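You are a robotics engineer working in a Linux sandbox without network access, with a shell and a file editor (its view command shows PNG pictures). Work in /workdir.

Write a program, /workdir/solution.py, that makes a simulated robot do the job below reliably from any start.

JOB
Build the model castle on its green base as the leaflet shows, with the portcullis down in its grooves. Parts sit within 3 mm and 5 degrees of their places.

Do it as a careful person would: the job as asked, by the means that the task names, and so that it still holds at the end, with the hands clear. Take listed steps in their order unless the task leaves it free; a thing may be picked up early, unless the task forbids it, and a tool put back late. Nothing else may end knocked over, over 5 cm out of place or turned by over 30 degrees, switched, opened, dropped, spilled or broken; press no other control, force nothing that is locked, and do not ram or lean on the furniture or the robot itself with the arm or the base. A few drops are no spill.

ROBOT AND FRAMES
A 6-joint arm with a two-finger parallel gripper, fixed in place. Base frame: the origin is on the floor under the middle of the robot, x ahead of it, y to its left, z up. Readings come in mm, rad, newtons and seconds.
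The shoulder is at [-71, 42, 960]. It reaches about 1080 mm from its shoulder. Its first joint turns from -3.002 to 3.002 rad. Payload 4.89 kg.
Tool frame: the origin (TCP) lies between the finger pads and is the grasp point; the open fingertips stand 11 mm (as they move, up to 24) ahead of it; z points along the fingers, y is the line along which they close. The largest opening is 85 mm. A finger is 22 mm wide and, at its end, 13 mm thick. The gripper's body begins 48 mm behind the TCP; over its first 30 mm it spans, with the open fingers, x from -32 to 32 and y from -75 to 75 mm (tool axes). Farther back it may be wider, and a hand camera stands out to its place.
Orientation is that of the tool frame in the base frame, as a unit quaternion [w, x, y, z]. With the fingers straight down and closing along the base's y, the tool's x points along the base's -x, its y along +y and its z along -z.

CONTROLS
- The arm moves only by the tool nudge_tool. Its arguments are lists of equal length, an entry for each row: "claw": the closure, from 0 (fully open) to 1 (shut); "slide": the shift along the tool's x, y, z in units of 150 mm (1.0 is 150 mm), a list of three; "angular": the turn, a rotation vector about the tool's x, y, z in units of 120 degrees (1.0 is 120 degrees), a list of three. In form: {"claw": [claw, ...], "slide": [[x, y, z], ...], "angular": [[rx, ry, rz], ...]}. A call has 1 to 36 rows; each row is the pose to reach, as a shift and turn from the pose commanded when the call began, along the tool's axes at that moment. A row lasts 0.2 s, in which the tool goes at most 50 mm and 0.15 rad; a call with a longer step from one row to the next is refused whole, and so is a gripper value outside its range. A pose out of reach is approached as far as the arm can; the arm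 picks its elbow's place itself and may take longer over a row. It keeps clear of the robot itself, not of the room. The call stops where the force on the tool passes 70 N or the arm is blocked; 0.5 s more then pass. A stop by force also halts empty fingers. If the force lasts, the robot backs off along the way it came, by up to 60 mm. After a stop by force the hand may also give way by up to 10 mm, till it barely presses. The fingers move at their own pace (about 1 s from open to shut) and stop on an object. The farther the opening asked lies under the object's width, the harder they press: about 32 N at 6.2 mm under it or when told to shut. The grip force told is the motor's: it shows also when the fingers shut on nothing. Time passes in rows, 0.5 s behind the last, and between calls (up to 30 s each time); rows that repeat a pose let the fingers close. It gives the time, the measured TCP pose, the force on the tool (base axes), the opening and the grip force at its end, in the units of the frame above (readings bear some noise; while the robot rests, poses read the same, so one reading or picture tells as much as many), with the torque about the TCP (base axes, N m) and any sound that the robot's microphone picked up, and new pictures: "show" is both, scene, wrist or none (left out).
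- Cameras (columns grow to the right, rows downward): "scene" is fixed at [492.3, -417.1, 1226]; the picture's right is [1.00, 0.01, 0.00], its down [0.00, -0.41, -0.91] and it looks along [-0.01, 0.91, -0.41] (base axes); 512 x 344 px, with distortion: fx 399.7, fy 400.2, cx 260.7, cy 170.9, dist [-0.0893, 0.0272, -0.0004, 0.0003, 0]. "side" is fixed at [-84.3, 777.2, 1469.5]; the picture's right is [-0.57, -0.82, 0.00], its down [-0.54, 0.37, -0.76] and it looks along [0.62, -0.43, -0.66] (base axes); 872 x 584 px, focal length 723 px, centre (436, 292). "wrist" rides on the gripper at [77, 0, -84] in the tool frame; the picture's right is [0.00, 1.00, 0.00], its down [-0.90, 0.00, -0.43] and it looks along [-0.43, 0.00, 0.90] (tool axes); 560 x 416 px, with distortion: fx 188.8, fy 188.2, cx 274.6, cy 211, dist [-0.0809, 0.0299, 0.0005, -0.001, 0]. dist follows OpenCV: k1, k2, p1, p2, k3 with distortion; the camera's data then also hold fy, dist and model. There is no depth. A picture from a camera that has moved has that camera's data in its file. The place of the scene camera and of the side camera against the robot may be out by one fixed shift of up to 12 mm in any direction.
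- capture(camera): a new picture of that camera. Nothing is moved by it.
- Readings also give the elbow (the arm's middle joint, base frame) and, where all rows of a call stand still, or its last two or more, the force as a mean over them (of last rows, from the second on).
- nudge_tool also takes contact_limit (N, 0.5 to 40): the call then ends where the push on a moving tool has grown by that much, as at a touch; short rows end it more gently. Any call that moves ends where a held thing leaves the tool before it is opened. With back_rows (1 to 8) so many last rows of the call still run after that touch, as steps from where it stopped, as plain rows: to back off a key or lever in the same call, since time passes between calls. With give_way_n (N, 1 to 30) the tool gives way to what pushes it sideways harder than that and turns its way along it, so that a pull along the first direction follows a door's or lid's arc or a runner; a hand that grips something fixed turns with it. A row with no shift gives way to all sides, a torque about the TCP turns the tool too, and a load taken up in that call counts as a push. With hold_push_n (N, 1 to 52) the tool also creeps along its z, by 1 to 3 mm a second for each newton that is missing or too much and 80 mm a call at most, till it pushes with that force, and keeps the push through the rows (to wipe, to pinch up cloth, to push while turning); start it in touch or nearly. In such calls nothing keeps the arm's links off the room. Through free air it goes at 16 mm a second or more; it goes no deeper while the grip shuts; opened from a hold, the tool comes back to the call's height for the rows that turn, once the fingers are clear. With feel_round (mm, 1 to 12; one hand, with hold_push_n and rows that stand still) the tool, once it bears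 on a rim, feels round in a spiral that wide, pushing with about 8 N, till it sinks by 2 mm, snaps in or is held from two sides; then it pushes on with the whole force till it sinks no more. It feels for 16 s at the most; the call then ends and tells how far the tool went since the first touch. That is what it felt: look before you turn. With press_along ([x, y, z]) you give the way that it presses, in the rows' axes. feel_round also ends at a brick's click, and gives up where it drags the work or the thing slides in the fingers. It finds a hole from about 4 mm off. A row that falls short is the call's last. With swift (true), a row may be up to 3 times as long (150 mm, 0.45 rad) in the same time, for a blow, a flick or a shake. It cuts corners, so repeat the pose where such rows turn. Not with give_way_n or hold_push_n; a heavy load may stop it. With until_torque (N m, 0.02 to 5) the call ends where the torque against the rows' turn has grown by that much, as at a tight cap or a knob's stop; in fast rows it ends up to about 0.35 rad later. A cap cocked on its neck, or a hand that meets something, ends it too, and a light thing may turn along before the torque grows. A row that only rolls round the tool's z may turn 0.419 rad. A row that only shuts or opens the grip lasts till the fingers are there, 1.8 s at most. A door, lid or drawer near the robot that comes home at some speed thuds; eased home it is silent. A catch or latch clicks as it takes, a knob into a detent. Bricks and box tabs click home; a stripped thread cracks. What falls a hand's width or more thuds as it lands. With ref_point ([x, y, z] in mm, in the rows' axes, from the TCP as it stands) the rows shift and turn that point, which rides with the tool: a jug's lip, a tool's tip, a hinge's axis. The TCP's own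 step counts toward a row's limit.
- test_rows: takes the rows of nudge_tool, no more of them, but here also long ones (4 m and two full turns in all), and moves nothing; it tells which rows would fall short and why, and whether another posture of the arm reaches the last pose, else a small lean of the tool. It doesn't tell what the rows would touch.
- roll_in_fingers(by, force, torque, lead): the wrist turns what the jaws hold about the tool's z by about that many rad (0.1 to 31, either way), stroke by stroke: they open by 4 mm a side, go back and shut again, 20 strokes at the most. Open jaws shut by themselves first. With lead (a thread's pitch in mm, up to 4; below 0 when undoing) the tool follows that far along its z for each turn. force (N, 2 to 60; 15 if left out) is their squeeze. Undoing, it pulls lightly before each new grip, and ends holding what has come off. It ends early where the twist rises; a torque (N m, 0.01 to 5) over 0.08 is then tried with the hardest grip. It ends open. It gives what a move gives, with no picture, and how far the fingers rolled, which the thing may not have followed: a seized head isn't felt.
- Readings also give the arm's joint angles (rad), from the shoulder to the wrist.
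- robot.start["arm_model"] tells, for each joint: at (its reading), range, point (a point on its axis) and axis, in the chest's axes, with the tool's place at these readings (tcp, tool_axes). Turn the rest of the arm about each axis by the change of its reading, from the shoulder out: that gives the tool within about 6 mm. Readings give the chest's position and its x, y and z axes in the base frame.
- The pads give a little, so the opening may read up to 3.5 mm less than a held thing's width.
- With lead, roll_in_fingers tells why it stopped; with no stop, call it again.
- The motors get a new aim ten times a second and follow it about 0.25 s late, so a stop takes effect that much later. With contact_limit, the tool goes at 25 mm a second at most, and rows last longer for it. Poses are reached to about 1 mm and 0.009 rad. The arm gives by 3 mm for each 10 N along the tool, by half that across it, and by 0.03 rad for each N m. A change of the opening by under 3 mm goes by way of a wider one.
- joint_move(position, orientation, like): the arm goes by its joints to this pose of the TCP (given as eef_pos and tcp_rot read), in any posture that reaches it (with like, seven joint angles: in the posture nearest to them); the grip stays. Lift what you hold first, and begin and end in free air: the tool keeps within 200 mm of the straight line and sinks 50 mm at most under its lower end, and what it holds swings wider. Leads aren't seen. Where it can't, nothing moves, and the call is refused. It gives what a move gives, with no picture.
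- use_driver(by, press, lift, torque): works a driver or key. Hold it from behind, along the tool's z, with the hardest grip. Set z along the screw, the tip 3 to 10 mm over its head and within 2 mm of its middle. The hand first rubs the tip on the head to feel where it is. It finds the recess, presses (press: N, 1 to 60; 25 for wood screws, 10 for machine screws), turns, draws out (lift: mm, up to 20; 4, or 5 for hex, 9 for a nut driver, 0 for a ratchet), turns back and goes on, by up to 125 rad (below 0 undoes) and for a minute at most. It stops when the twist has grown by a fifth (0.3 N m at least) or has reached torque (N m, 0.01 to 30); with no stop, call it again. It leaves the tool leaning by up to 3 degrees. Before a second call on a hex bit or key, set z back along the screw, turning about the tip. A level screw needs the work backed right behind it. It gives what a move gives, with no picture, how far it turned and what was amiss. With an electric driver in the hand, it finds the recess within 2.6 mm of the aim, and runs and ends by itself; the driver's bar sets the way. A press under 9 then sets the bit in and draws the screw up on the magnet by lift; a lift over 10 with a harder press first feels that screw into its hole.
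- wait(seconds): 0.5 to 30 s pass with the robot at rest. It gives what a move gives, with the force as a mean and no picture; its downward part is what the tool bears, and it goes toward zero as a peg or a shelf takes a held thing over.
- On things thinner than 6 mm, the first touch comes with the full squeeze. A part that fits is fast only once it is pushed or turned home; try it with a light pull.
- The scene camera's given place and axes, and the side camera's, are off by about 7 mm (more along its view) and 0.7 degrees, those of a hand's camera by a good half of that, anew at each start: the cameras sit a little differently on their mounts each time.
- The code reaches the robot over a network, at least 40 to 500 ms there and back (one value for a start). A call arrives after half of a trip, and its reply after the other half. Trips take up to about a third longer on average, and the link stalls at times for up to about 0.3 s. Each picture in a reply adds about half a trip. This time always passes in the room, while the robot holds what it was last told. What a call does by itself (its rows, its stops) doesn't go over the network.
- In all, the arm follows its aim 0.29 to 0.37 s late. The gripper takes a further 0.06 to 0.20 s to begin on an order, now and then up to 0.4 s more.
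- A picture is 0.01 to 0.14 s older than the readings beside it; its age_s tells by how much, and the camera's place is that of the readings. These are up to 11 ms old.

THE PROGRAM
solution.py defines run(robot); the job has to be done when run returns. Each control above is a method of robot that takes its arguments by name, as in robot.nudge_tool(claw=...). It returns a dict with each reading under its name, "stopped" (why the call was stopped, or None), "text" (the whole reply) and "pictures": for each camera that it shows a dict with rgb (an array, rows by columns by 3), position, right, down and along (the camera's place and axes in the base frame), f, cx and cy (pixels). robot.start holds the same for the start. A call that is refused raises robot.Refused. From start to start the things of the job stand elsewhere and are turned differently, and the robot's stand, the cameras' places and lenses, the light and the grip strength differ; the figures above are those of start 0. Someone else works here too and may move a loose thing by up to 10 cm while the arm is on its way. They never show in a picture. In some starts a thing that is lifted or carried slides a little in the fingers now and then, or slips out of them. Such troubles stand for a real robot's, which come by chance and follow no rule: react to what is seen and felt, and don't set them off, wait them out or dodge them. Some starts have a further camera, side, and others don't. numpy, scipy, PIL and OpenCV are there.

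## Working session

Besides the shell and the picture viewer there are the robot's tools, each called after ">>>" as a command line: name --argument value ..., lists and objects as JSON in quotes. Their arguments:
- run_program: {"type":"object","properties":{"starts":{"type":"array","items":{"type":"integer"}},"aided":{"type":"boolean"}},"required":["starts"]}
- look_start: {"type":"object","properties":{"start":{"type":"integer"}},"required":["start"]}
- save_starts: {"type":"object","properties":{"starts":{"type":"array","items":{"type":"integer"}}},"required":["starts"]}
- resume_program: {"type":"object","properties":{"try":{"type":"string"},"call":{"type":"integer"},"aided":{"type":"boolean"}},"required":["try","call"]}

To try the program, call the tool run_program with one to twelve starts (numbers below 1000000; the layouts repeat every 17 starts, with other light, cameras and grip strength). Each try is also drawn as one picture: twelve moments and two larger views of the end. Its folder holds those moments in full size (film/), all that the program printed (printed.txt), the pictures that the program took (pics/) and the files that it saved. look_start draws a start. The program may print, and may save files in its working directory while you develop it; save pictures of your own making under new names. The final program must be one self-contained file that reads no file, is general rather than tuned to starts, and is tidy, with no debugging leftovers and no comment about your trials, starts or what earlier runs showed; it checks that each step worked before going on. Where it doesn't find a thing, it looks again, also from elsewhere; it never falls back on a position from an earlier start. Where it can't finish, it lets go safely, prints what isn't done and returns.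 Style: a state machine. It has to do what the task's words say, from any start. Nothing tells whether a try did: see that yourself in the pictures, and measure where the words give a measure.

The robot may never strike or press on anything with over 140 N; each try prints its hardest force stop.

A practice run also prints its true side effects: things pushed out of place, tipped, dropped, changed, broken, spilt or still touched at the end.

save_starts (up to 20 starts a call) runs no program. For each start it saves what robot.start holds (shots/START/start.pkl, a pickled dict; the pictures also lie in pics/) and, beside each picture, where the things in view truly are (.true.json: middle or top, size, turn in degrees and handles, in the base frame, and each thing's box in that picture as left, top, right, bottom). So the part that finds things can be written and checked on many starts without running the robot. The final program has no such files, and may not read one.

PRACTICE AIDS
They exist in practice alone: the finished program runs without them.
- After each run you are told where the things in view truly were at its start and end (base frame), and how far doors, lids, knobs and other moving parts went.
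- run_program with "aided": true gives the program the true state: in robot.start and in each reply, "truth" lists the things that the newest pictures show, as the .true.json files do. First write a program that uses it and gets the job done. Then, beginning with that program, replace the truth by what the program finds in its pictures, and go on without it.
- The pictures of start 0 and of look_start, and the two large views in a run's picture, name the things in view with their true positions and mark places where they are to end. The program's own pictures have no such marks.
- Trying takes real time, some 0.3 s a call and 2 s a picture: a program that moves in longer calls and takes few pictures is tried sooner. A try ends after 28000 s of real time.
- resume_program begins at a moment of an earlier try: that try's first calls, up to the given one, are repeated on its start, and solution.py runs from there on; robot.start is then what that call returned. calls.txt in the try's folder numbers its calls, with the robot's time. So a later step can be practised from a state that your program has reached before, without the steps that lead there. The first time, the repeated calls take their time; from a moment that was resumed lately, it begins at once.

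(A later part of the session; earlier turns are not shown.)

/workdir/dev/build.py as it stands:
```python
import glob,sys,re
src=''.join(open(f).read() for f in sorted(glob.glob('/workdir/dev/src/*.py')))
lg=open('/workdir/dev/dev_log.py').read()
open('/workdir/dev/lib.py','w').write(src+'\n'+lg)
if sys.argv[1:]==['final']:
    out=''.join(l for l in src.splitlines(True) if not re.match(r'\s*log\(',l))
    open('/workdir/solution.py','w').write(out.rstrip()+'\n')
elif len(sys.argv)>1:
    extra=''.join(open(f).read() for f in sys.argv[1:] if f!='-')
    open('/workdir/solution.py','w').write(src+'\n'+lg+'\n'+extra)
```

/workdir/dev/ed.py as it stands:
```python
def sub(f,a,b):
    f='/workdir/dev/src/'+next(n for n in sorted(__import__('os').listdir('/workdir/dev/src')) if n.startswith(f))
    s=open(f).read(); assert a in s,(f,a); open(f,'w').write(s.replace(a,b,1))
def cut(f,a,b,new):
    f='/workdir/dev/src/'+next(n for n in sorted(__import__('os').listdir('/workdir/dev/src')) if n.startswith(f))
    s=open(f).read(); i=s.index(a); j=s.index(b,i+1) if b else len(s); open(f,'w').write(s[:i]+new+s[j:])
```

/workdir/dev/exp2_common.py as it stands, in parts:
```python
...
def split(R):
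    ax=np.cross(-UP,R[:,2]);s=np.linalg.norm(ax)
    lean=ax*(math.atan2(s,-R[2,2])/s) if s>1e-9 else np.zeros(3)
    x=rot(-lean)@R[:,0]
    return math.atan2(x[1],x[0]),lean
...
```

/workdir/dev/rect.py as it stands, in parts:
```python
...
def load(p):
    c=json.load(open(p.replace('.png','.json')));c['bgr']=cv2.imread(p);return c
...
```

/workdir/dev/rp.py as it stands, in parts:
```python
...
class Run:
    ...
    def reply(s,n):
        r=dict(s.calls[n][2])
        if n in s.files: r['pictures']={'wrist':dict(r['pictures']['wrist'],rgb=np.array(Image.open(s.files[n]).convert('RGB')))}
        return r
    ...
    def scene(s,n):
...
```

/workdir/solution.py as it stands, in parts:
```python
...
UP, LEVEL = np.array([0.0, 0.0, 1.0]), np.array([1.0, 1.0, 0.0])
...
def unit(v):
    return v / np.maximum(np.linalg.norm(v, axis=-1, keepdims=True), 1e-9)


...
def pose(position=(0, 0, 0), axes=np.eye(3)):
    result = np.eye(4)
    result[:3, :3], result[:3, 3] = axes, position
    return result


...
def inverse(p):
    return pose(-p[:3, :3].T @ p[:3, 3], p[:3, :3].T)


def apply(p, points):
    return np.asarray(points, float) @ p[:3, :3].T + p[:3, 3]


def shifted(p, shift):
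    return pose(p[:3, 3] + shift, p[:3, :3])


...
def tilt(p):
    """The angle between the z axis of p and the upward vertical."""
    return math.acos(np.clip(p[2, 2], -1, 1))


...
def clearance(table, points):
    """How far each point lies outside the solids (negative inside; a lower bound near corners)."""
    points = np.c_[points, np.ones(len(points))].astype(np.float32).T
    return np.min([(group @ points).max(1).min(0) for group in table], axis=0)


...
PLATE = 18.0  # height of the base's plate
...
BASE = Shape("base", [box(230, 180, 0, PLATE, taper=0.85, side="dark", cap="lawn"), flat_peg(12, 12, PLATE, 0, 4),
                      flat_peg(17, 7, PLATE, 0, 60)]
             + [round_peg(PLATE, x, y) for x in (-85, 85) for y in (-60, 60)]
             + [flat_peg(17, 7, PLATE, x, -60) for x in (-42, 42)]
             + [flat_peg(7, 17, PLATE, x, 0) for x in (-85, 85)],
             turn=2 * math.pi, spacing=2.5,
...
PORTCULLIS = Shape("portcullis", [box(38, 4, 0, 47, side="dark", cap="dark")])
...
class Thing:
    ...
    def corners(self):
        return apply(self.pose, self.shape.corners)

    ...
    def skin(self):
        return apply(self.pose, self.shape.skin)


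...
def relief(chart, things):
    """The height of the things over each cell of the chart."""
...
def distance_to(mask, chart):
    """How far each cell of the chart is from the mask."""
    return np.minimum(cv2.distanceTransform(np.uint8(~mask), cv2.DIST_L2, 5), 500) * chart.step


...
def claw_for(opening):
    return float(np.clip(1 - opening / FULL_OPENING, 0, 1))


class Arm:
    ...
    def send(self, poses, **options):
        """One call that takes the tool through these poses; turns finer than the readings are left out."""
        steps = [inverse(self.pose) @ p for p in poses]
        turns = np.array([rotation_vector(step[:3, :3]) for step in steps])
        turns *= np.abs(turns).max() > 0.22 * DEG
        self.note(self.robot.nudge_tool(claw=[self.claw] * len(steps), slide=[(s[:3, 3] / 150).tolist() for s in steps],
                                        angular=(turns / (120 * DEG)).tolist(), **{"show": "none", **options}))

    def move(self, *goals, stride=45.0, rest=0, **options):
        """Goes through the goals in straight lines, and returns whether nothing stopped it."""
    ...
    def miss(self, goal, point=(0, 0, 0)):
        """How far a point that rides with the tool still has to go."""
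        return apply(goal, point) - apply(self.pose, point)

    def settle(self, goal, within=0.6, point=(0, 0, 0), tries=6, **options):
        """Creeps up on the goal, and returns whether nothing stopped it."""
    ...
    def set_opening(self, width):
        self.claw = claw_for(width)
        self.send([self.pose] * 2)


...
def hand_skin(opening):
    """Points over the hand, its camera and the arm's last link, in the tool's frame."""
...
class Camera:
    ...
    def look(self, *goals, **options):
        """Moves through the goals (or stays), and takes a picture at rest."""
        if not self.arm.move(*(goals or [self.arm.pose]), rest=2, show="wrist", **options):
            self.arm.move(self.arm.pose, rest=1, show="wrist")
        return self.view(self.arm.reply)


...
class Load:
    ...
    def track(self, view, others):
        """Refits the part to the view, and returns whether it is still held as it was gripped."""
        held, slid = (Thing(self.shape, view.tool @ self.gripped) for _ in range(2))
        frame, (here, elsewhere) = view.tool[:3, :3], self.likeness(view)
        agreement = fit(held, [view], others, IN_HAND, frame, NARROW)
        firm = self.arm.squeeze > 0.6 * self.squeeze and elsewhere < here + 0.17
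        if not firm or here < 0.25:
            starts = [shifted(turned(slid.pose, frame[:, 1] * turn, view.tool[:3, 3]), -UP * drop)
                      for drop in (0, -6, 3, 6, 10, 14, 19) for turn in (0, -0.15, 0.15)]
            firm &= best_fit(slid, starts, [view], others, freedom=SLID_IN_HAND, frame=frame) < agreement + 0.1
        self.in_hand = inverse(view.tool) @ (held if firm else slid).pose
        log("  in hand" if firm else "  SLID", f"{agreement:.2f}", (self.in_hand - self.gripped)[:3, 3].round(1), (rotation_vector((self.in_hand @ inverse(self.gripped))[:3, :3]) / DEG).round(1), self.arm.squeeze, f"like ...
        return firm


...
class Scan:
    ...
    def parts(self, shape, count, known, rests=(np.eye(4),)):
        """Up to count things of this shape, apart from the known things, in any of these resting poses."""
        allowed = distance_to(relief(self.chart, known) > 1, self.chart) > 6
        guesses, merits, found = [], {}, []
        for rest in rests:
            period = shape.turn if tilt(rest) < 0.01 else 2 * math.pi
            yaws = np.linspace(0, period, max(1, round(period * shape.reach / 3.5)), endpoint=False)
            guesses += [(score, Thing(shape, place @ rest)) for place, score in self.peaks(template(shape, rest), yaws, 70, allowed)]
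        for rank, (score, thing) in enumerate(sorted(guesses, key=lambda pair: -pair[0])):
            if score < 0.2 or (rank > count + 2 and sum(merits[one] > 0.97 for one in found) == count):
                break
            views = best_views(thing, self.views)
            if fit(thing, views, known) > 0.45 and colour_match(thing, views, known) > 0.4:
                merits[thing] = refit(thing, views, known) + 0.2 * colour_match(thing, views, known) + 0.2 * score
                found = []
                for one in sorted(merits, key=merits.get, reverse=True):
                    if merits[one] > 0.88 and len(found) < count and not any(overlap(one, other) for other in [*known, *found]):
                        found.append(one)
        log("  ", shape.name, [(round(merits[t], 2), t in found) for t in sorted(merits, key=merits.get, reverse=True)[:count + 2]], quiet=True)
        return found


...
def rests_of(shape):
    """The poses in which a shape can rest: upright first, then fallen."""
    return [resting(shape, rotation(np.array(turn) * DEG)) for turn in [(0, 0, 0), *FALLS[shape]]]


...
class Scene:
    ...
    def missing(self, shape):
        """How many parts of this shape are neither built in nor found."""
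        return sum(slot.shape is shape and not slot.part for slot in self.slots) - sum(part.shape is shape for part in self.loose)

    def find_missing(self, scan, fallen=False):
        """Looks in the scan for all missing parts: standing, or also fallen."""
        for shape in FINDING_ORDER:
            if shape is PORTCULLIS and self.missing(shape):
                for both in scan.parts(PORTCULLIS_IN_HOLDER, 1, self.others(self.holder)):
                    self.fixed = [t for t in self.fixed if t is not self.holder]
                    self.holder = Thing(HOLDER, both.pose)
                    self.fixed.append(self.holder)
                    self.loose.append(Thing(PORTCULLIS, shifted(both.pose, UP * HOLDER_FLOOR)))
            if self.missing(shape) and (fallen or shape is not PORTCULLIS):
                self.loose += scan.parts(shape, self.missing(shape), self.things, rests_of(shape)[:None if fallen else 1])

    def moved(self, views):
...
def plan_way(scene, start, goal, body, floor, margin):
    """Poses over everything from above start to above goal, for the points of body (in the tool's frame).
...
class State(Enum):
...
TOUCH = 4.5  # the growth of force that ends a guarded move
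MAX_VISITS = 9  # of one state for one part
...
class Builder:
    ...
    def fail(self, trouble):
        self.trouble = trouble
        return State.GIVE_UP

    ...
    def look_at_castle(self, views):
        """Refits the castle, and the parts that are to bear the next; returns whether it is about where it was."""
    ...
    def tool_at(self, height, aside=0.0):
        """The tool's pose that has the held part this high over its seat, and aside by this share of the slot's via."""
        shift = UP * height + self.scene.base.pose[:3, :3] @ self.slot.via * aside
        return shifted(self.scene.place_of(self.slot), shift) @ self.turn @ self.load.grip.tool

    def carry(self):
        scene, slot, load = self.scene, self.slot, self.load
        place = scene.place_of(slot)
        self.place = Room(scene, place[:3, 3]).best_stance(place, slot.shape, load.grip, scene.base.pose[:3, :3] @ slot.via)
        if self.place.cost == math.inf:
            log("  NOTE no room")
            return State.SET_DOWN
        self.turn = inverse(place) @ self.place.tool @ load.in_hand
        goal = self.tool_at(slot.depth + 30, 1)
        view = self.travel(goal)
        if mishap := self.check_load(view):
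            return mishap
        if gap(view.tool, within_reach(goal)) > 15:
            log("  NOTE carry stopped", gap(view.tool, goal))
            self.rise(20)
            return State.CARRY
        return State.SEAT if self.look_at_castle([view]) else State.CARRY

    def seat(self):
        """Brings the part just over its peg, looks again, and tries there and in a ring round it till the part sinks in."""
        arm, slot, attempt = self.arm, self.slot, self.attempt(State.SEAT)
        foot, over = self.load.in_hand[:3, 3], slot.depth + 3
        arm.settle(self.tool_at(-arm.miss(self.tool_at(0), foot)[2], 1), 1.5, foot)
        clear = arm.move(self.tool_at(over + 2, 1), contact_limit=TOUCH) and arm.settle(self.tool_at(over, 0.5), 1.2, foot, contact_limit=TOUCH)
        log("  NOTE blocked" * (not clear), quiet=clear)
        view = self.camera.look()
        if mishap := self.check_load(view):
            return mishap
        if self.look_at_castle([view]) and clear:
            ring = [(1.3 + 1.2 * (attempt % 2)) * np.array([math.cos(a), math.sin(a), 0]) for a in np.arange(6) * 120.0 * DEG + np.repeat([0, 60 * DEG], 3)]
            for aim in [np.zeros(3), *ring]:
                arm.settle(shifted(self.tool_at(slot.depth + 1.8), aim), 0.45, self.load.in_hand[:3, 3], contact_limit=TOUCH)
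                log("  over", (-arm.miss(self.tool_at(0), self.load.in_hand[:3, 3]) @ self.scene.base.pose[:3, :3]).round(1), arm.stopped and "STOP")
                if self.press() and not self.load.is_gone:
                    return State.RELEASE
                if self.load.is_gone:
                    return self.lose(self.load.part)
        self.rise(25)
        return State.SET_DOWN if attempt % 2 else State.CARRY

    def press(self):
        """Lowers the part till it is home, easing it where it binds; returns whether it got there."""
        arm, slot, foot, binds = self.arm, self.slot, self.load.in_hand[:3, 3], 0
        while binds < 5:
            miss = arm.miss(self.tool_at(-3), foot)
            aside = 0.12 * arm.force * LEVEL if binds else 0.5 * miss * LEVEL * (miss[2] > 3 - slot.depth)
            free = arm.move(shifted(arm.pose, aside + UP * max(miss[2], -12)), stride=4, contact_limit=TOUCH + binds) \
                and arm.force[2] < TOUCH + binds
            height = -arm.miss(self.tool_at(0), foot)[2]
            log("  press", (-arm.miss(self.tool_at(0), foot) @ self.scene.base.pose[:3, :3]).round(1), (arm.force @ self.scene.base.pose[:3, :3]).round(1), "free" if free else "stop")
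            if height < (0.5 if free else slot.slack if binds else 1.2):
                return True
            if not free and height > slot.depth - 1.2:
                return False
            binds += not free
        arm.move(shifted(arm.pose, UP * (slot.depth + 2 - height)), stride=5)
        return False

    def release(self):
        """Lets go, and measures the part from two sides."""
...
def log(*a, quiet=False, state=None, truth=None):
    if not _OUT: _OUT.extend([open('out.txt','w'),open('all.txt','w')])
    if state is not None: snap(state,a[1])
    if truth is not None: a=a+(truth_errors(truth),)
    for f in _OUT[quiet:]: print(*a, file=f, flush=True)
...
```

View /workdir/runs/018_start105/film.png

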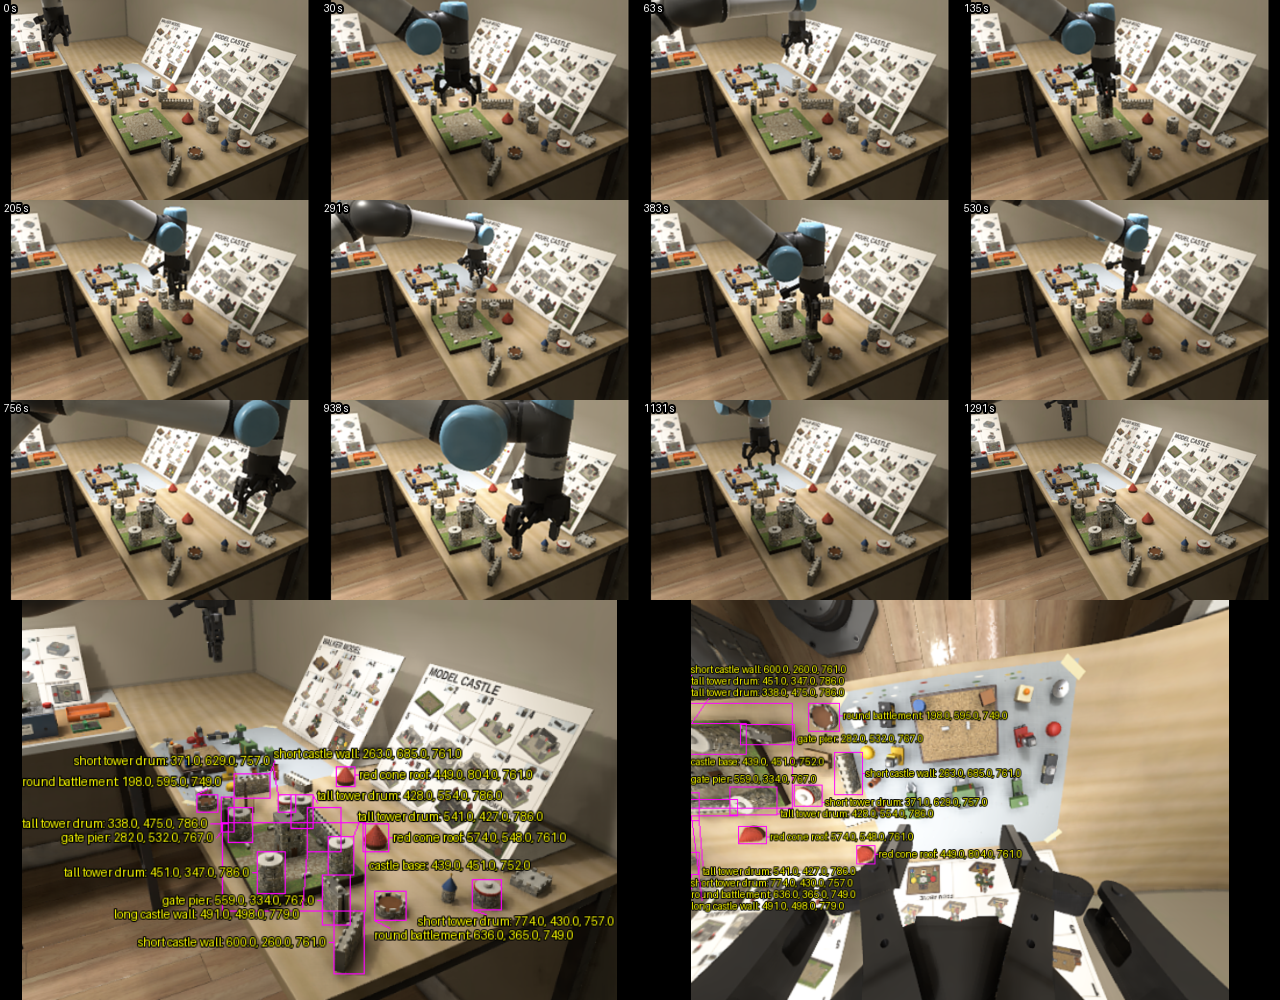

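```bash
cd /workdir/dev; ls ../runs/*/pics 2>/dev/null | head -3; ls ../shots | head -30; cat > t56.py <<'E'
import glob,re,sys
import numpy as np
rows=[]
for d in sorted(sum((glob.glob(f'/workdir/runs/{p}*') for p in sys.argv[1:]),[])):
    L=open(d+'/out.txt').read().splitlines(); cur=None; ep=None
    for l in L:
        w=l.split()
        if not w: continue
        if l.startswith('['):
            st=w[2]; name=' '.join(w[3:]); n=w[0]
            if st=='LIFT': ep=dict(run=d.split('/')[-1],n=n,name=name,likes=[],slid=False,overs=0,press=[],stop=0); rows.append(ep)
            continue
        if ep is None: continue
        if 'like' in l and w[0] in('in','SLID'):
            ep['likes'].append((st[0]+st[1].lower(),float(w[-2]),float(w[-1]),float(w[2] if w[0]=='in' else w[1]),w[0]=='SLID')); ep['slid']|=w[0]=='SLID'
        if w[0]=='over': ep['overs']+=1; ep['stop']+='STOP' in l
        if w[0]=='press': ep['press'].append([float(x) for x in re.findall(r'-?\d+\.\d*',l)][:3])
ok=[e for e in rows if not e['slid'] and e['press']]
print(len(rows),len(ok))
m=np.array([min(x[1] for x in e['likes']) for e in ok]); print(np.histogram(m,np.arange(0,1.05,.05))[0])
for e in sorted(ok,key=lambda e:min(x[1] for x in e['likes'])):
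    if min(x[1] for x in e['likes'])<.33 or e['overs']>3 or e['stop']: print(e['run'],e['n'],e['name'],[x[1:4] for x in e['likes']],'tries',e['overs'],'stop',e['stop'],e['press'][0],e['press'][-1])
E
python3 t56.py 015 016 018
```

```text
../runs/002_start1/pics:
000_scene.png
000_side.png
0
1
10
11
12
13
14
15
16
2
3
4
5
6
7
8
9
631 594
[  0   0   0   5   6   6  13   8  12  26  56  85  72 108  58  60  44   3
   0  32]
016_start48 [250] gate pier [(0.9, 0.18, 0.89), (0.43, 0.15, 0.89), (0.17, 0.15, 0.86)] tries 1 stop 0 [0.6, -0.7, 4.9] [0.4, -0.6, 0.2]
018_start105 [124] tall drum [(0.88, 0.14, 0.75), (0.32, 0.03, 0.85), (0.17, 0.27, 0.8), (0.2, 0.26, 0.81), (0.21, 0.25, 0.79)] tries 13 stop 0 [-0.2, -0.3, 8.6] [-1.8, -1.9, 1.6]
018_start110 [275] gate pier [(0.85, 0.21, 0.84), (0.52, 0.2, 0.87), (0.18, 0.17, 0.8)] tries 1 stop 0 [0.5, -0.1, 0.1] [0.5, -0.1, 0.1]
015_start13 [237] gate pier [(0.92, 0.1, 0.89), (0.57, 0.1, 0.8), (0.19, 0.16, 0.75)] tries 1 stop 0 [0.2, 0.2, -0.0] [0.2, 0.2, -0.0]
018_start105 [254] long wall [(0.94, 0.19, 0.71), (0.72, 0.23, 0.75), (0.19, 0.23, 0.68)] tries 3 stop 3 [0.0, 8.5, 7.7] [0.0, 7.8, 0.3]
015_start18 [325] gate pier [(0.82, 0.19, 0.83), (0.53, 0.13, 0.84), (0.2, 0.14, 0.86)] tries 1 stop 0 [-0.3, -0.1, 0.1] [-0.3, -0.1, 0.1]
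015_start25 [489] cone roof [(0.85, 0.21, 0.9), (0.21, 0.17, 0.85), (0.25, 0.13, 0.85)] tries 2 stop 0 [-0.2, 0.1, 6.8] [0.7, 0.7, 1.0]
015_start8 [260] gate pier [(0.88, 0.31, 0.79), (0.56, 0.28, 0.84), (0.22, 0.29, 0.69)] tries 1 stop 0 [-0.2, -0.2, -0.0] [-0.2, -0.2, -0.0]
016_start45 [149] tall drum [(0.92, 0.08, 0.77), (0.22, 0.06, 0.78), (0.24, 0.07, 0.81)] tries 1 stop 0 [-0.1, 0.4, 0.0] [-0.1, 0.4, 0.0]
018_start103 [270] gate pier [(0.84, 0.29, 0.85), (0.5, 0.17, 0.82), (0.22, 0.13, 0.88)] tries 1 stop 0 [-0.9, 0.2, 5.7] [-1.0, 0.2, 0.6]
015_start18 [299] gate pier [(0.88, 0.12, 0.84), (0.57, 0.14, 0.83), (0.23, 0.15, 0.73)] tries 1 stop 0 [0.7, 0.1, 0.2] [0.7, 0.1, 0.2]
015_start12 [265] gate pier [(0.91, 0.13, 0.87), (0.66, 0.13, 0.84), (0.26, 0.22, 0.86)] tries 1 stop 0 [-0.2, -0.1, 5.3] [-0.1, 0.1, 0.3]
015_start11 [503] keep roof [(0.81, 0.08, 0.77), (0.27, 0.08, 0.8), (0.29, 0.09, 0.81)] tries 1 stop 0 [-0.2, 0.2, -0.1] [-0.2, 0.2, -0.1]
015_start25 [261] gate pier [(0.86, 0.19, 0.86), (0.57, 0.18, 0.85), (0.27, 0.16, 0.76)] tries 1 stop 0 [0.2, -0.2, -0.3] [0.2, -0.2, -0.3]
016_start48 [136] tall drum [(0.94, 0.1, 0.84), (0.68, 0.08, 0.84), (0.27, 0.02, 0.85)] tries 1 stop 0 [-0.6, -0.1, 5.2] [-0.8, 0.4, 0.9]
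016_start45 [539] keep roof [(0.83, 0.12, 0.78), (0.29, 0.1, 0.77), (0.32, 0.14, 0.79)] tries 1 stop 0 [-0.1, -0.1, 0.5] [-0.1, -0.1, 0.5]
015_start18 [153] long wall [(0.97, 0.27, 0.82), (0.34, 0.41, 0.77), (0.3, 0.37, 0.8), (0.43, 0.32, 0.79), (0.4, 0.3, 0.82)] tries 8 stop 1 [0.4, 0.0, 7.5] [0.3, -0.0, 1.2]
016_start40 [61] tall drum [(0.92, 0.19, 0.75), (0.31, 0.06, 0.77), (0.31, 0.04, 0.75)] tries 1 stop 0 [0.4, -0.3, -0.0] [0.4, -0.3, -0.0]
016_start44 [490] cone roof [(0.88, 0.2, 0.9), (0.32, 0.15, 0.9), (0.31, 0.12, 0.88)] tries 1 stop 0 [0.1, 0.3, 0.2] [0.1, 0.3, 0.2]
018_start110 [533] cone roof [(0.86, 0.25, 0.9), (0.33, 0.2, 0.91), (0.31, 0.15, 0.9)] tries 1 stop 0 [-0.9, 0.6, -0.0] [-0.9, 0.6, -0.0]
018_start104 [298] gate pier [(0.84, 0.22, 0.88), (0.66, 0.11, 0.9), (0.32, 0.12, 0.85)] tries 1 stop 0 [0.1, 0.1, 0.2] [0.1, 0.1, 0.2]
018_start111 [81] tall drum [(0.87, 0.1, 0.75), (0.58, 0.09, 0.79), (0.57, 0.08, 0.77)] tries 7 stop 0 [-0.7, 0.0, 6.9] [0.9, -0.0, 0.4]
016_start37 [164] long wall [(0.96, 0.28, 0.8), (0.69, 0.18, 0.82), (0.7, 0.18, 0.83)] tries 4 stop 0 [-0.1, -0.2, 5.8] [0.5, -1.1, 0.2]
018_start102 [85] tall drum [(0.9, 0.14, 0.76), (0.73, 0.1, 0.86), (0.72, 0.12, 0.84)] tries 4 stop 0 [-0.4, -0.3, 6.8] [-0.4, -1.2, -0.0]
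018_start103 [235] gate pier [(0.95, 0.25, 0.85), (0.78, 0.23, 0.85), (0.74, 0.25, 0.85)] tries 4 stop 0 [0.1, -0.2, 5.7] [0.5, -1.1, 0.3]
018_start101 [133] tall drum [(0.95, 0.2, 0.85), (0.76, 0.16, 0.83), (0.76, 0.19, 0.88)] tries 4 stop 0 [-0.3, -0.1, 6.0] [0.8, -1.0, 0.3]
016_start36 [388] portcullis [(1.0, 0.0, 0.77), (1.0, 0.0, 0.84), (1.0, 0.0, 0.72), (1.0, 0.0, 0.85)] tries 7 stop 0 [-0.3, 0.5, 37.9] [0.8, 0.0, 18.2]
```

```bash
cd /workdir/dev; grep -H -B3 "dropped" ../runs/01[0-68]_*/out.txt | grep -v "^--" | grep "dropped\|\] [0-9]*s" | cut -c9-120; cat >> t56.py <<'E'
print('--- elsewhere >= here - .03')
for e in ok:
    if any(x[2]>x[1]-.03 for x in e['likes']): print(e['run'],e['n'],e['name'],[x[1:4] for x in e['likes']],'tries',e['overs'],e['press'][0],e['press'][-1])
print('--- slid')
for e in rows:
    if e['slid']: print(e['run'],e['name'],[(x[0],)+x[1:3] for x in e['likes']][:4])
E
python3 t56.py 015 016 018 | sed -n '/^---/,$p'
```

```text
011_start3/out.txt-[235] 435s CARRY gate pier
011_start3/out.txt:  dropped time: 440.2
011_start5/out.txt-[40] 119s CARRY keep
011_start5/out.txt:  dropped time: 124.4
012_start18/out.txt-[85] 256s CARRY tall drum
012_start18/out.txt:  dropped tall drum [-10.  31.  43.]
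016_start48/out.txt-[471] 1273s LIFT cone roof
016_start48/out.txt-[472] 1276s CARRY cone roof
016_start48/out.txt:  dropped cone roof [  52. -135.   72.]
016_start49/out.txt-[363] 836s LIFT portcullis
016_start49/out.txt:  dropped portcullis [ 0.  1. 20.]
018_start100/out.txt-[215] 511s LIFT short wall
018_start100/out.txt-[216] 513s CARRY short wall
018_start100/out.txt:  dropped short wall [ 15. -18.  51.]
018_start104/out.txt-[399] 890s LIFT lintel
018_start104/out.txt-[400] 892s CARRY lintel
018_start104/out.txt:  dropped lintel [-14. -39.  83.]
018_start106/out.txt-[218] 478s LIFT short wall
018_start106/out.txt-[219] 480s CARRY short wall
018_start106/out.txt:  dropped short wall [  9. -27.  39.]
018_start110/out.txt-[93] 215s LIFT tall drum
018_start110/out.txt-[94] 217s CARRY tall drum
018_start110/out.txt:  dropped tall drum [ 27. -70.  53.]
--- elsewhere >= here - .03
015_start18 [153] long wall [(0.97, 0.27, 0.82), (0.34, 0.41, 0.77), (0.3, 0.37, 0.8), (0.43, 0.32, 0.79), (0.4, 0.3, 0.82)] tries 8 [0.4, 0.0, 7.5] [0.3, -0.0, 1.2]
015_start8 [260] gate pier [(0.88, 0.31, 0.79), (0.56, 0.28, 0.84), (0.22, 0.29, 0.69)] tries 1 [-0.2, -0.2, -0.0] [-0.2, -0.2, -0.0]
016_start48 [250] gate pier [(0.9, 0.18, 0.89), (0.43, 0.15, 0.89), (0.17, 0.15, 0.86)] tries 1 [0.6, -0.7, 4.9] [0.4, -0.6, 0.2]
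018_start105 [124] tall drum [(0.88, 0.14, 0.75), (0.32, 0.03, 0.85), (0.17, 0.27, 0.8), (0.2, 0.26, 0.81), (0.21, 0.25, 0.79)] tries 13 [-0.2, -0.3, 8.6] [-1.8, -1.9, 1.6]
018_start105 [254] long wall [(0.94, 0.19, 0.71), (0.72, 0.23, 0.75), (0.19, 0.23, 0.68)] tries 3 [0.0, 8.5, 7.7] [0.0, 7.8, 0.3]
018_start110 [275] gate pier [(0.85, 0.21, 0.84), (0.52, 0.2, 0.87), (0.18, 0.17, 0.8)] tries 1 [0.5, -0.1, 0.1] [0.5, -0.1, 0.1]
--- slid
015_start18 gate pier [('Li', 0.94, 0.23), ('Ca', 0.17, 0.45), ('Se', 0.18, 0.33)]
015_start25 tall drum [('Li', 0.03, 0.12)]
016_start38 keep [('Li', 0.95, 0.14), ('Ca', 0.08, 0.27), ('Se', 0.09, 0.27)]
016_start38 short wall [('Li', 0.09, 0.22)]
016_start43 gate pier [('Li', 0.95, 0.26), ('Ca', 0.77, 0.21), ('Se', -0.02, 0.56), ('Se', 0.11, 0.51)]
016_start44 short wall [('Li', 0.92, 0.21), ('Ca', 0.09, 0.51), ('Se', 0.15, 0.53)]
016_start44 short wall [('Li', 0.96, 0.23), ('Ca', 0.33, 0.65), ('Se', 0.4, 0.66)]
016_start45 tall drum [('Li', 0.1, 0.12)]
016_start45 battlement [('Li', 0.92, 0.14), ('Ca', 0.05, 0.41), ('Se', 0.03, 0.45)]
016_start45 short drum [('Li', 0.9, 0.12), ('Ca', 0.03, 0.45), ('Se', 0.04, 0.42)]
016_start48 keep [('Li', 0.94, 0.12), ('Ca', 0.02, 0.24), ('Se', 0.05, 0.2)]
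016_start48 gate pier [('Li', 0.17, 0.65)]
016_start49 keep [('Li', 0.07, 0.33)]
016_start49 battlement [('Li', 0.88, 0.24), ('Ca', -0.05, 0.44), ('Se', -0.03, 0.5)]
018_start101 gate pier [('Li', 0.85, 0.16), ('Ca', 0.64, 0.13), ('Se', 0.09, 0.29), ('Se', 0.14, 0.29)]
018_start104 long wall [('Li', 0.97, 0.29), ('Ca', 0.16, 0.25), ('Se', 0.15, 0.25)]
018_start104 gate pier [('Li', 0.91, 0.17), ('Ca', 0.04, 0.22), ('Se', 0.11, 0.36)]
018_start104 gate pier [('Li', 0.94, 0.26), ('Se', -0.04, 0.17)]
018_start104 battlement [('Li', -0.01, 0.54)]
018_start104 battlement [('Li', 0.89, 0.18), ('Ca', 0.05, 0.27), ('Se', 0.01, 0.3)]
018_start105 tall drum [('Li', 0.89, 0.08), ('Ca', 0.06, 0.1), ('Se', 0.07, 0.11)]
018_start106 short wall [('Li', 0.88, 0.22), ('Se', 0.15, 0.42)]
018_start109 keep [('Li', 0.95, 0.13), ('Ca', 0.03, 0.28), ('Se', 0.01, 0.33)]
018_start109 short wall [('Li', 0.05, 0.24)]
018_start110 battlement [('Li', 0.86, 0.22), ('Ca', 0.19, 0.52), ('Se', 0.17, 0.52)]
018_start110 short drum [('Li', 0.93, 0.18), ('Ca', -0.12, 0.4), ('Se', -0.11, 0.38)]
```

```bash
cd /workdir/dev; python3 sm.py 018_start104 40 | tail -15; python3 sm.py 018_start106 40 | tail -12;  python3 sm.py 018_start110 40 | tail -7; sed -n '/^\[313\]/,/^\[36/p' ../runs/018_start104/out.txt | cut -c1-130 | head -50
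```

```text
   [313] PLAN gate pier: errand [254. 380. 0.] cost 35.5 open 27 lean 55 NOTE detour
   [325] SET_DOWN gate pier: SLID 0.43 [-26.8 0.3 12.8] [-0.4 -4.3 -0.1] 42.7 like -0.04 0.17
   [331] SEARCH gate pier
   [400] CARRY lintel: dropped lintel [-14. -39. 83.]
   [403] SEARCH lintel
   [403] SEARCH lintel: confirm lintel 90 465 [(90, 465), (180, 316), (180, 316), (0, 290), (0, 290), (90, 247)]
   [409] PLAN lintel: errand [-95. 124. 12.] cost 45.7 open 48 lean 0 NOTE detour
   [423] SEARCH lintel
   [430] PLAN lintel: errand [-87. 161. 12.] cost 25.5 open 85.0 lean 52 NOTE detour
   [446] SEARCH lintel
   [483] LIFT battlement: SLID 0.64 [ 0. -0. -5.6] [ 0. 1.7 -0.1] 41.3 like -0.01 0.54
   [488] SEARCH battlement
   [533] CARRY battlement: SLID 0.51 [-2.4 0.1 -8.1] [-0.1 -0.9 -0.3] 41.1 like 0.05 0.27
   [535] SET_DOWN battlement: SLID 0.47 [ 0.6 -0. -10.6] [-0.1 2.2 -0.2] 40.6 like 0.01 0.30
   [542] SEARCH battlement
   [230] PLAN short wall: errand [-225. 174. 42.] cost 41.5 open 36 lean 45 NOTE detour
   [246] SEARCH short wall
   [253] PLAN short wall: errand [-225. 169. 39.] cost 23.7 open 36 lean 45 NOTE detour
   [253] APPROACH short wall: follow 0.7 5.3 1.4 col 0.82 bare 0.04
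   [254] SEARCH short wall
   [254] SEARCH short wall: confirm short wall 90 387 [(90, 387), (90, 224), (180, -259), (180, -259), (90, -305), (0, -337)]
   [261] PLAN short wall: errand [-265. 179. 39.] cost 23.6 open 36 lean 45 NOTE detour
   [270] SET_DOWN short wall: SLID 0.79 [ 9.8 -0.2 8.2] [-0.2 15.1 0.4] 38.3 like 0.15 0.42
   [276] SEARCH short wall
   [414] APPROACH battlement: follow 0.75 5.7 0.3 col 0.85 bare 0.0
   [415] SEARCH battlement
   [415] SEARCH battlement: confirm battlement 0 367 [(0, 368), (0, 367), (0, 367), (0, 367), (180, 108), (180, 108)]
   [412] SEARCH battlement
   [459] CARRY short drum: SLID 0.73 [-18.2 -0.3 13.7] [ -0.1 -26.6 0.1] 35.4 like -0.12 0.40
   [461] SET_DOWN short drum: SLID 0.75 [0.1 0. 5.3] [0. 1. 0.1] 35.4 like -0.11 0.38
   [468] SEARCH short drum
   [592] RELEASE keep roof: placed keep roof 0.71 [-0.2 -0.3 0.2] 3.1
   [628] INSPECT None: placed lintel 0.69 [ 0.1 -0.8 0. ] 2.1
   [628] INSPECT None: placed battlement 0.68 [ 0.3 -0. 0.5] 2.4
[313] 709s PLAN gate pier
  errand [254. 380.   0.] cost 35.5 open 27 lean 55 NOTE detour
[313] 709s APPROACH gate pier
  follow 0.78 0.4 0.8 col 0.9 bare 0.0
[314] 717s GRASP gate pier
  follow 0.82 0.4 0.3 col 0.93 bare 0.0
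  closed 18.2 18 [ 0.4 -0.   0. ] [ 0.4 -0.1  0.1]
  gripped 0.81 [ 0.1 -0.2  0.1] 0.1
[324] 730s LIFT gate pier
  in hand 0.84 [0.2 0.1 0.2] [-0.1  0.5 -0.1] 42.8 like 0.94 0.26
[325] 732s SET_DOWN gate pier
  set down at [162. 221.  42.] 5.5
  SLID 0.43 [-26.8   0.3  12.8] [-0.4 -4.3 -0.1] 42.7 like -0.04 0.17
  set down True [ 0.  -0.4  1.5]
[331] 753s SEARCH gate pier
  search [] 
[338] 769s PLAN gate pier
  errand [143. 229.   0.] cost 6.3 open 40 lean 8 
[338] 769s APPROACH gate pier
  follow 0.82 0.3 0.3 col 0.91 bare 0.01
[339] 773s GRASP gate pier
  follow 0.82 0.3 0.2 col 0.67 bare 0.0
  closed 18.1 18 [ 0.2 -0.2 -0.6] [ 0.6  0.  -0.3]
  gripped 0.85 [-0.   0.1 -0. ] 0.0
[346] 783s LIFT gate pier
  in hand 0.84 [-0.2 -0.2  0.1] [ 0.3 -0.1  0.1] 42.4 like 0.95 0.17
[347] 785s CARRY gate pier
  in hand 0.80 [ 0.3 -0.1  0.1] [ 0.   0.4 -0. ] 43.1 like 0.75 0.21
  castle 0.82 [-0.3 -0.3] -0.1
[349] 802s SEAT gate pier
  in hand 0.79 [-0.1 -0.3  0. ] [ 0.2 -0.  -0.1] 42.8 like 0.80 0.20
  castle 0.8 [0.4 0.3] -0.0
  over [0.3 0.  8.2] None
  press [0.1 0.3 4.8] [-0.  -1.3 -0.3] stop
  press [-0.   0.1 -0. ] [ 0.8  0.6 -0.7] stop
[359] 815s RELEASE gate pier
  castle 0.8 [0. 0.] 0.0
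  
  placed gate pier 0.81 [0.2 0.1 1.6] 0.6
[363] 821s PLAN gate pier
```

```bash
cd /workdir/dev; python3 - <<'E'
from ed import *
sub('45','''firm = self.arm.squeeze > 0.6 * self.squeeze and elsewhere < here + 0.17''','''firm = self.arm.squeeze > 0.6 * self.squeeze and here > max(elsewhere, 0.12)''')
sub('70','''slot.depth + 3
''','''slot.depth + 7
''')
sub('70','''        if self.look_at_castle([view]) and clear:
''','''        if self.look_at_castle([view]) and clear and arm.settle(self.tool_at(over), 1.2, self.load.in_hand[:3, 3], contact_limit=TOUCH):
''')
sub('70','''            height = -arm.miss(self.tool_at(0), foot)[2]
''','''            *off, height = -arm.miss(self.tool_at(0), foot)
''')
sub('70','''            if height < (0.5 if free else slot.slack if binds else 1.2):
                return True
            if not free and height > slot.depth - 1.2:
                return False
''','''            if not free and height > slot.depth - 1.2:
                return False
            if math.hypot(*off) > 4.5:
                break
            if height < (0.5 if free else slot.slack if binds else 1.2):
                return True
''')
sub('55','''        allowed = distance_to(relief(self.chart, known) > 1, self.chart) > 6
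        guesses, merits, found = [], {}, []
        for rest in rests:
''','''        heights, guesses, merits, found = relief(self.chart, known), [], {}, []
        for rest in rests:
            allowed = distance_to(abs(heights - apply(rest, shape.corners)[:, 2].min()) > 8, self.chart) > 6
''')
sub('60','''            if self.missing(shape) and (fallen or shape is not PORTCULLIS):
                self.loose += scan.parts(shape, self.missing(shape), self.things, rests_of(shape)[:None if fallen else 1])
''','''            for floor in (0, PLATE) if fallen else () if shape is PORTCULLIS else (0,):
                if self.missing(shape):
                    rests = [shifted(rest, UP * floor) for rest in rests_of(shape)[:None if fallen else 1]]
                    self.loose += scan.parts(shape, self.missing(shape), self.things, rests)
''')
E
cat > stress3.py <<'E'
import random
_B=Builder
class Builder(_B):
    """practice only: lets parts fall over the base, and skips a slot that fails"""
    P=0.5
    def travel(self,goal):
        if not hasattr(self,'rng'): self.rng=random.Random(int(abs(self.base.pose[0,3])*1000)); self.seen=set()
        arm=self.arm
        if self.load and self.slot not in self.seen and self.visits[State.CARRY,self.slot] and self.slot.shape is not PORTCULLIS:
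            self.seen.add(self.slot)
            if self.rng.random()<self.P:
                body=np.vstack([hand_skin(round(arm.opening))[::2],apply(self.load.in_hand,self.load.shape.skin[::3])])
                way=plan_way(self.scene,arm.pose,goal,body,22,25)
                ok=[i for i,p in enumerate(way) if (clearance(BASE.table,apply(inverse(self.base.pose)@p@self.load.in_hand,[self.load.shape.middle])*LEVEL+UP*5).min()<0)]
                k=ok[int(len(ok)*self.rng.random()**2*0.8)]
                arm.move(*way[:k+1],stride=32,contact_limit=TOUCH)
                p=self.load.part; log('  STRESS drop',p.shape.name,'from',apply(inverse(self.base.pose),p.pose[:3,3]).round())
                arm.claw=claw_for(arm.opening+8); step=self.rng.choice([0,4])*unit(np.array([self.rng.gauss(0,1),self.rng.gauss(0,1),0]))
                arm.send([shifted(arm.pose,step*i) for i in (1,2,3)]); arm.set_opening(0)
                return self.camera.look()
        return _B.travel(self,goal)
    def search(self):
        nxt=_B.search(self)
        for p in self.scene.loose:
            if tilt(p.pose)>.2 or p.corners[:,2].min()>self.scene.table+5: log('  STRESS lying',p.shape.name,p.pose[2,:3].round(1),apply(inverse(self.base.pose),p.middle).round())
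        return nxt
    def run(self):
        state = State.LOCATE
        while state is not State.DONE:
            log(f"[{self.robot.n}] {self.arm.reply['time']:.0f}s", state.name, self.slot and self.slot.shape.name, state=self)
            self.visits[state, self.slot] += 1
            if self.visits[state, self.slot] > (5 if state is State.SEARCH else MAX_VISITS) and state is not State.PLAN or (state is State.SEARCH and self.last_seen is None):
                state = self.fail(f"I could not {state.value}")
            if state is State.GIVE_UP:
                log('  STRESS FAIL',self.slot and self.slot.shape.name,self.trouble); return
            if state is State.INSPECT and not self.slot: return
            state = getattr(self, state.name.lower())()
E
python3 build.py stress3.py; python3 -c "import ast;ast.parse(open('/workdir/solution.py').read())"
```

```text
(no output)
```

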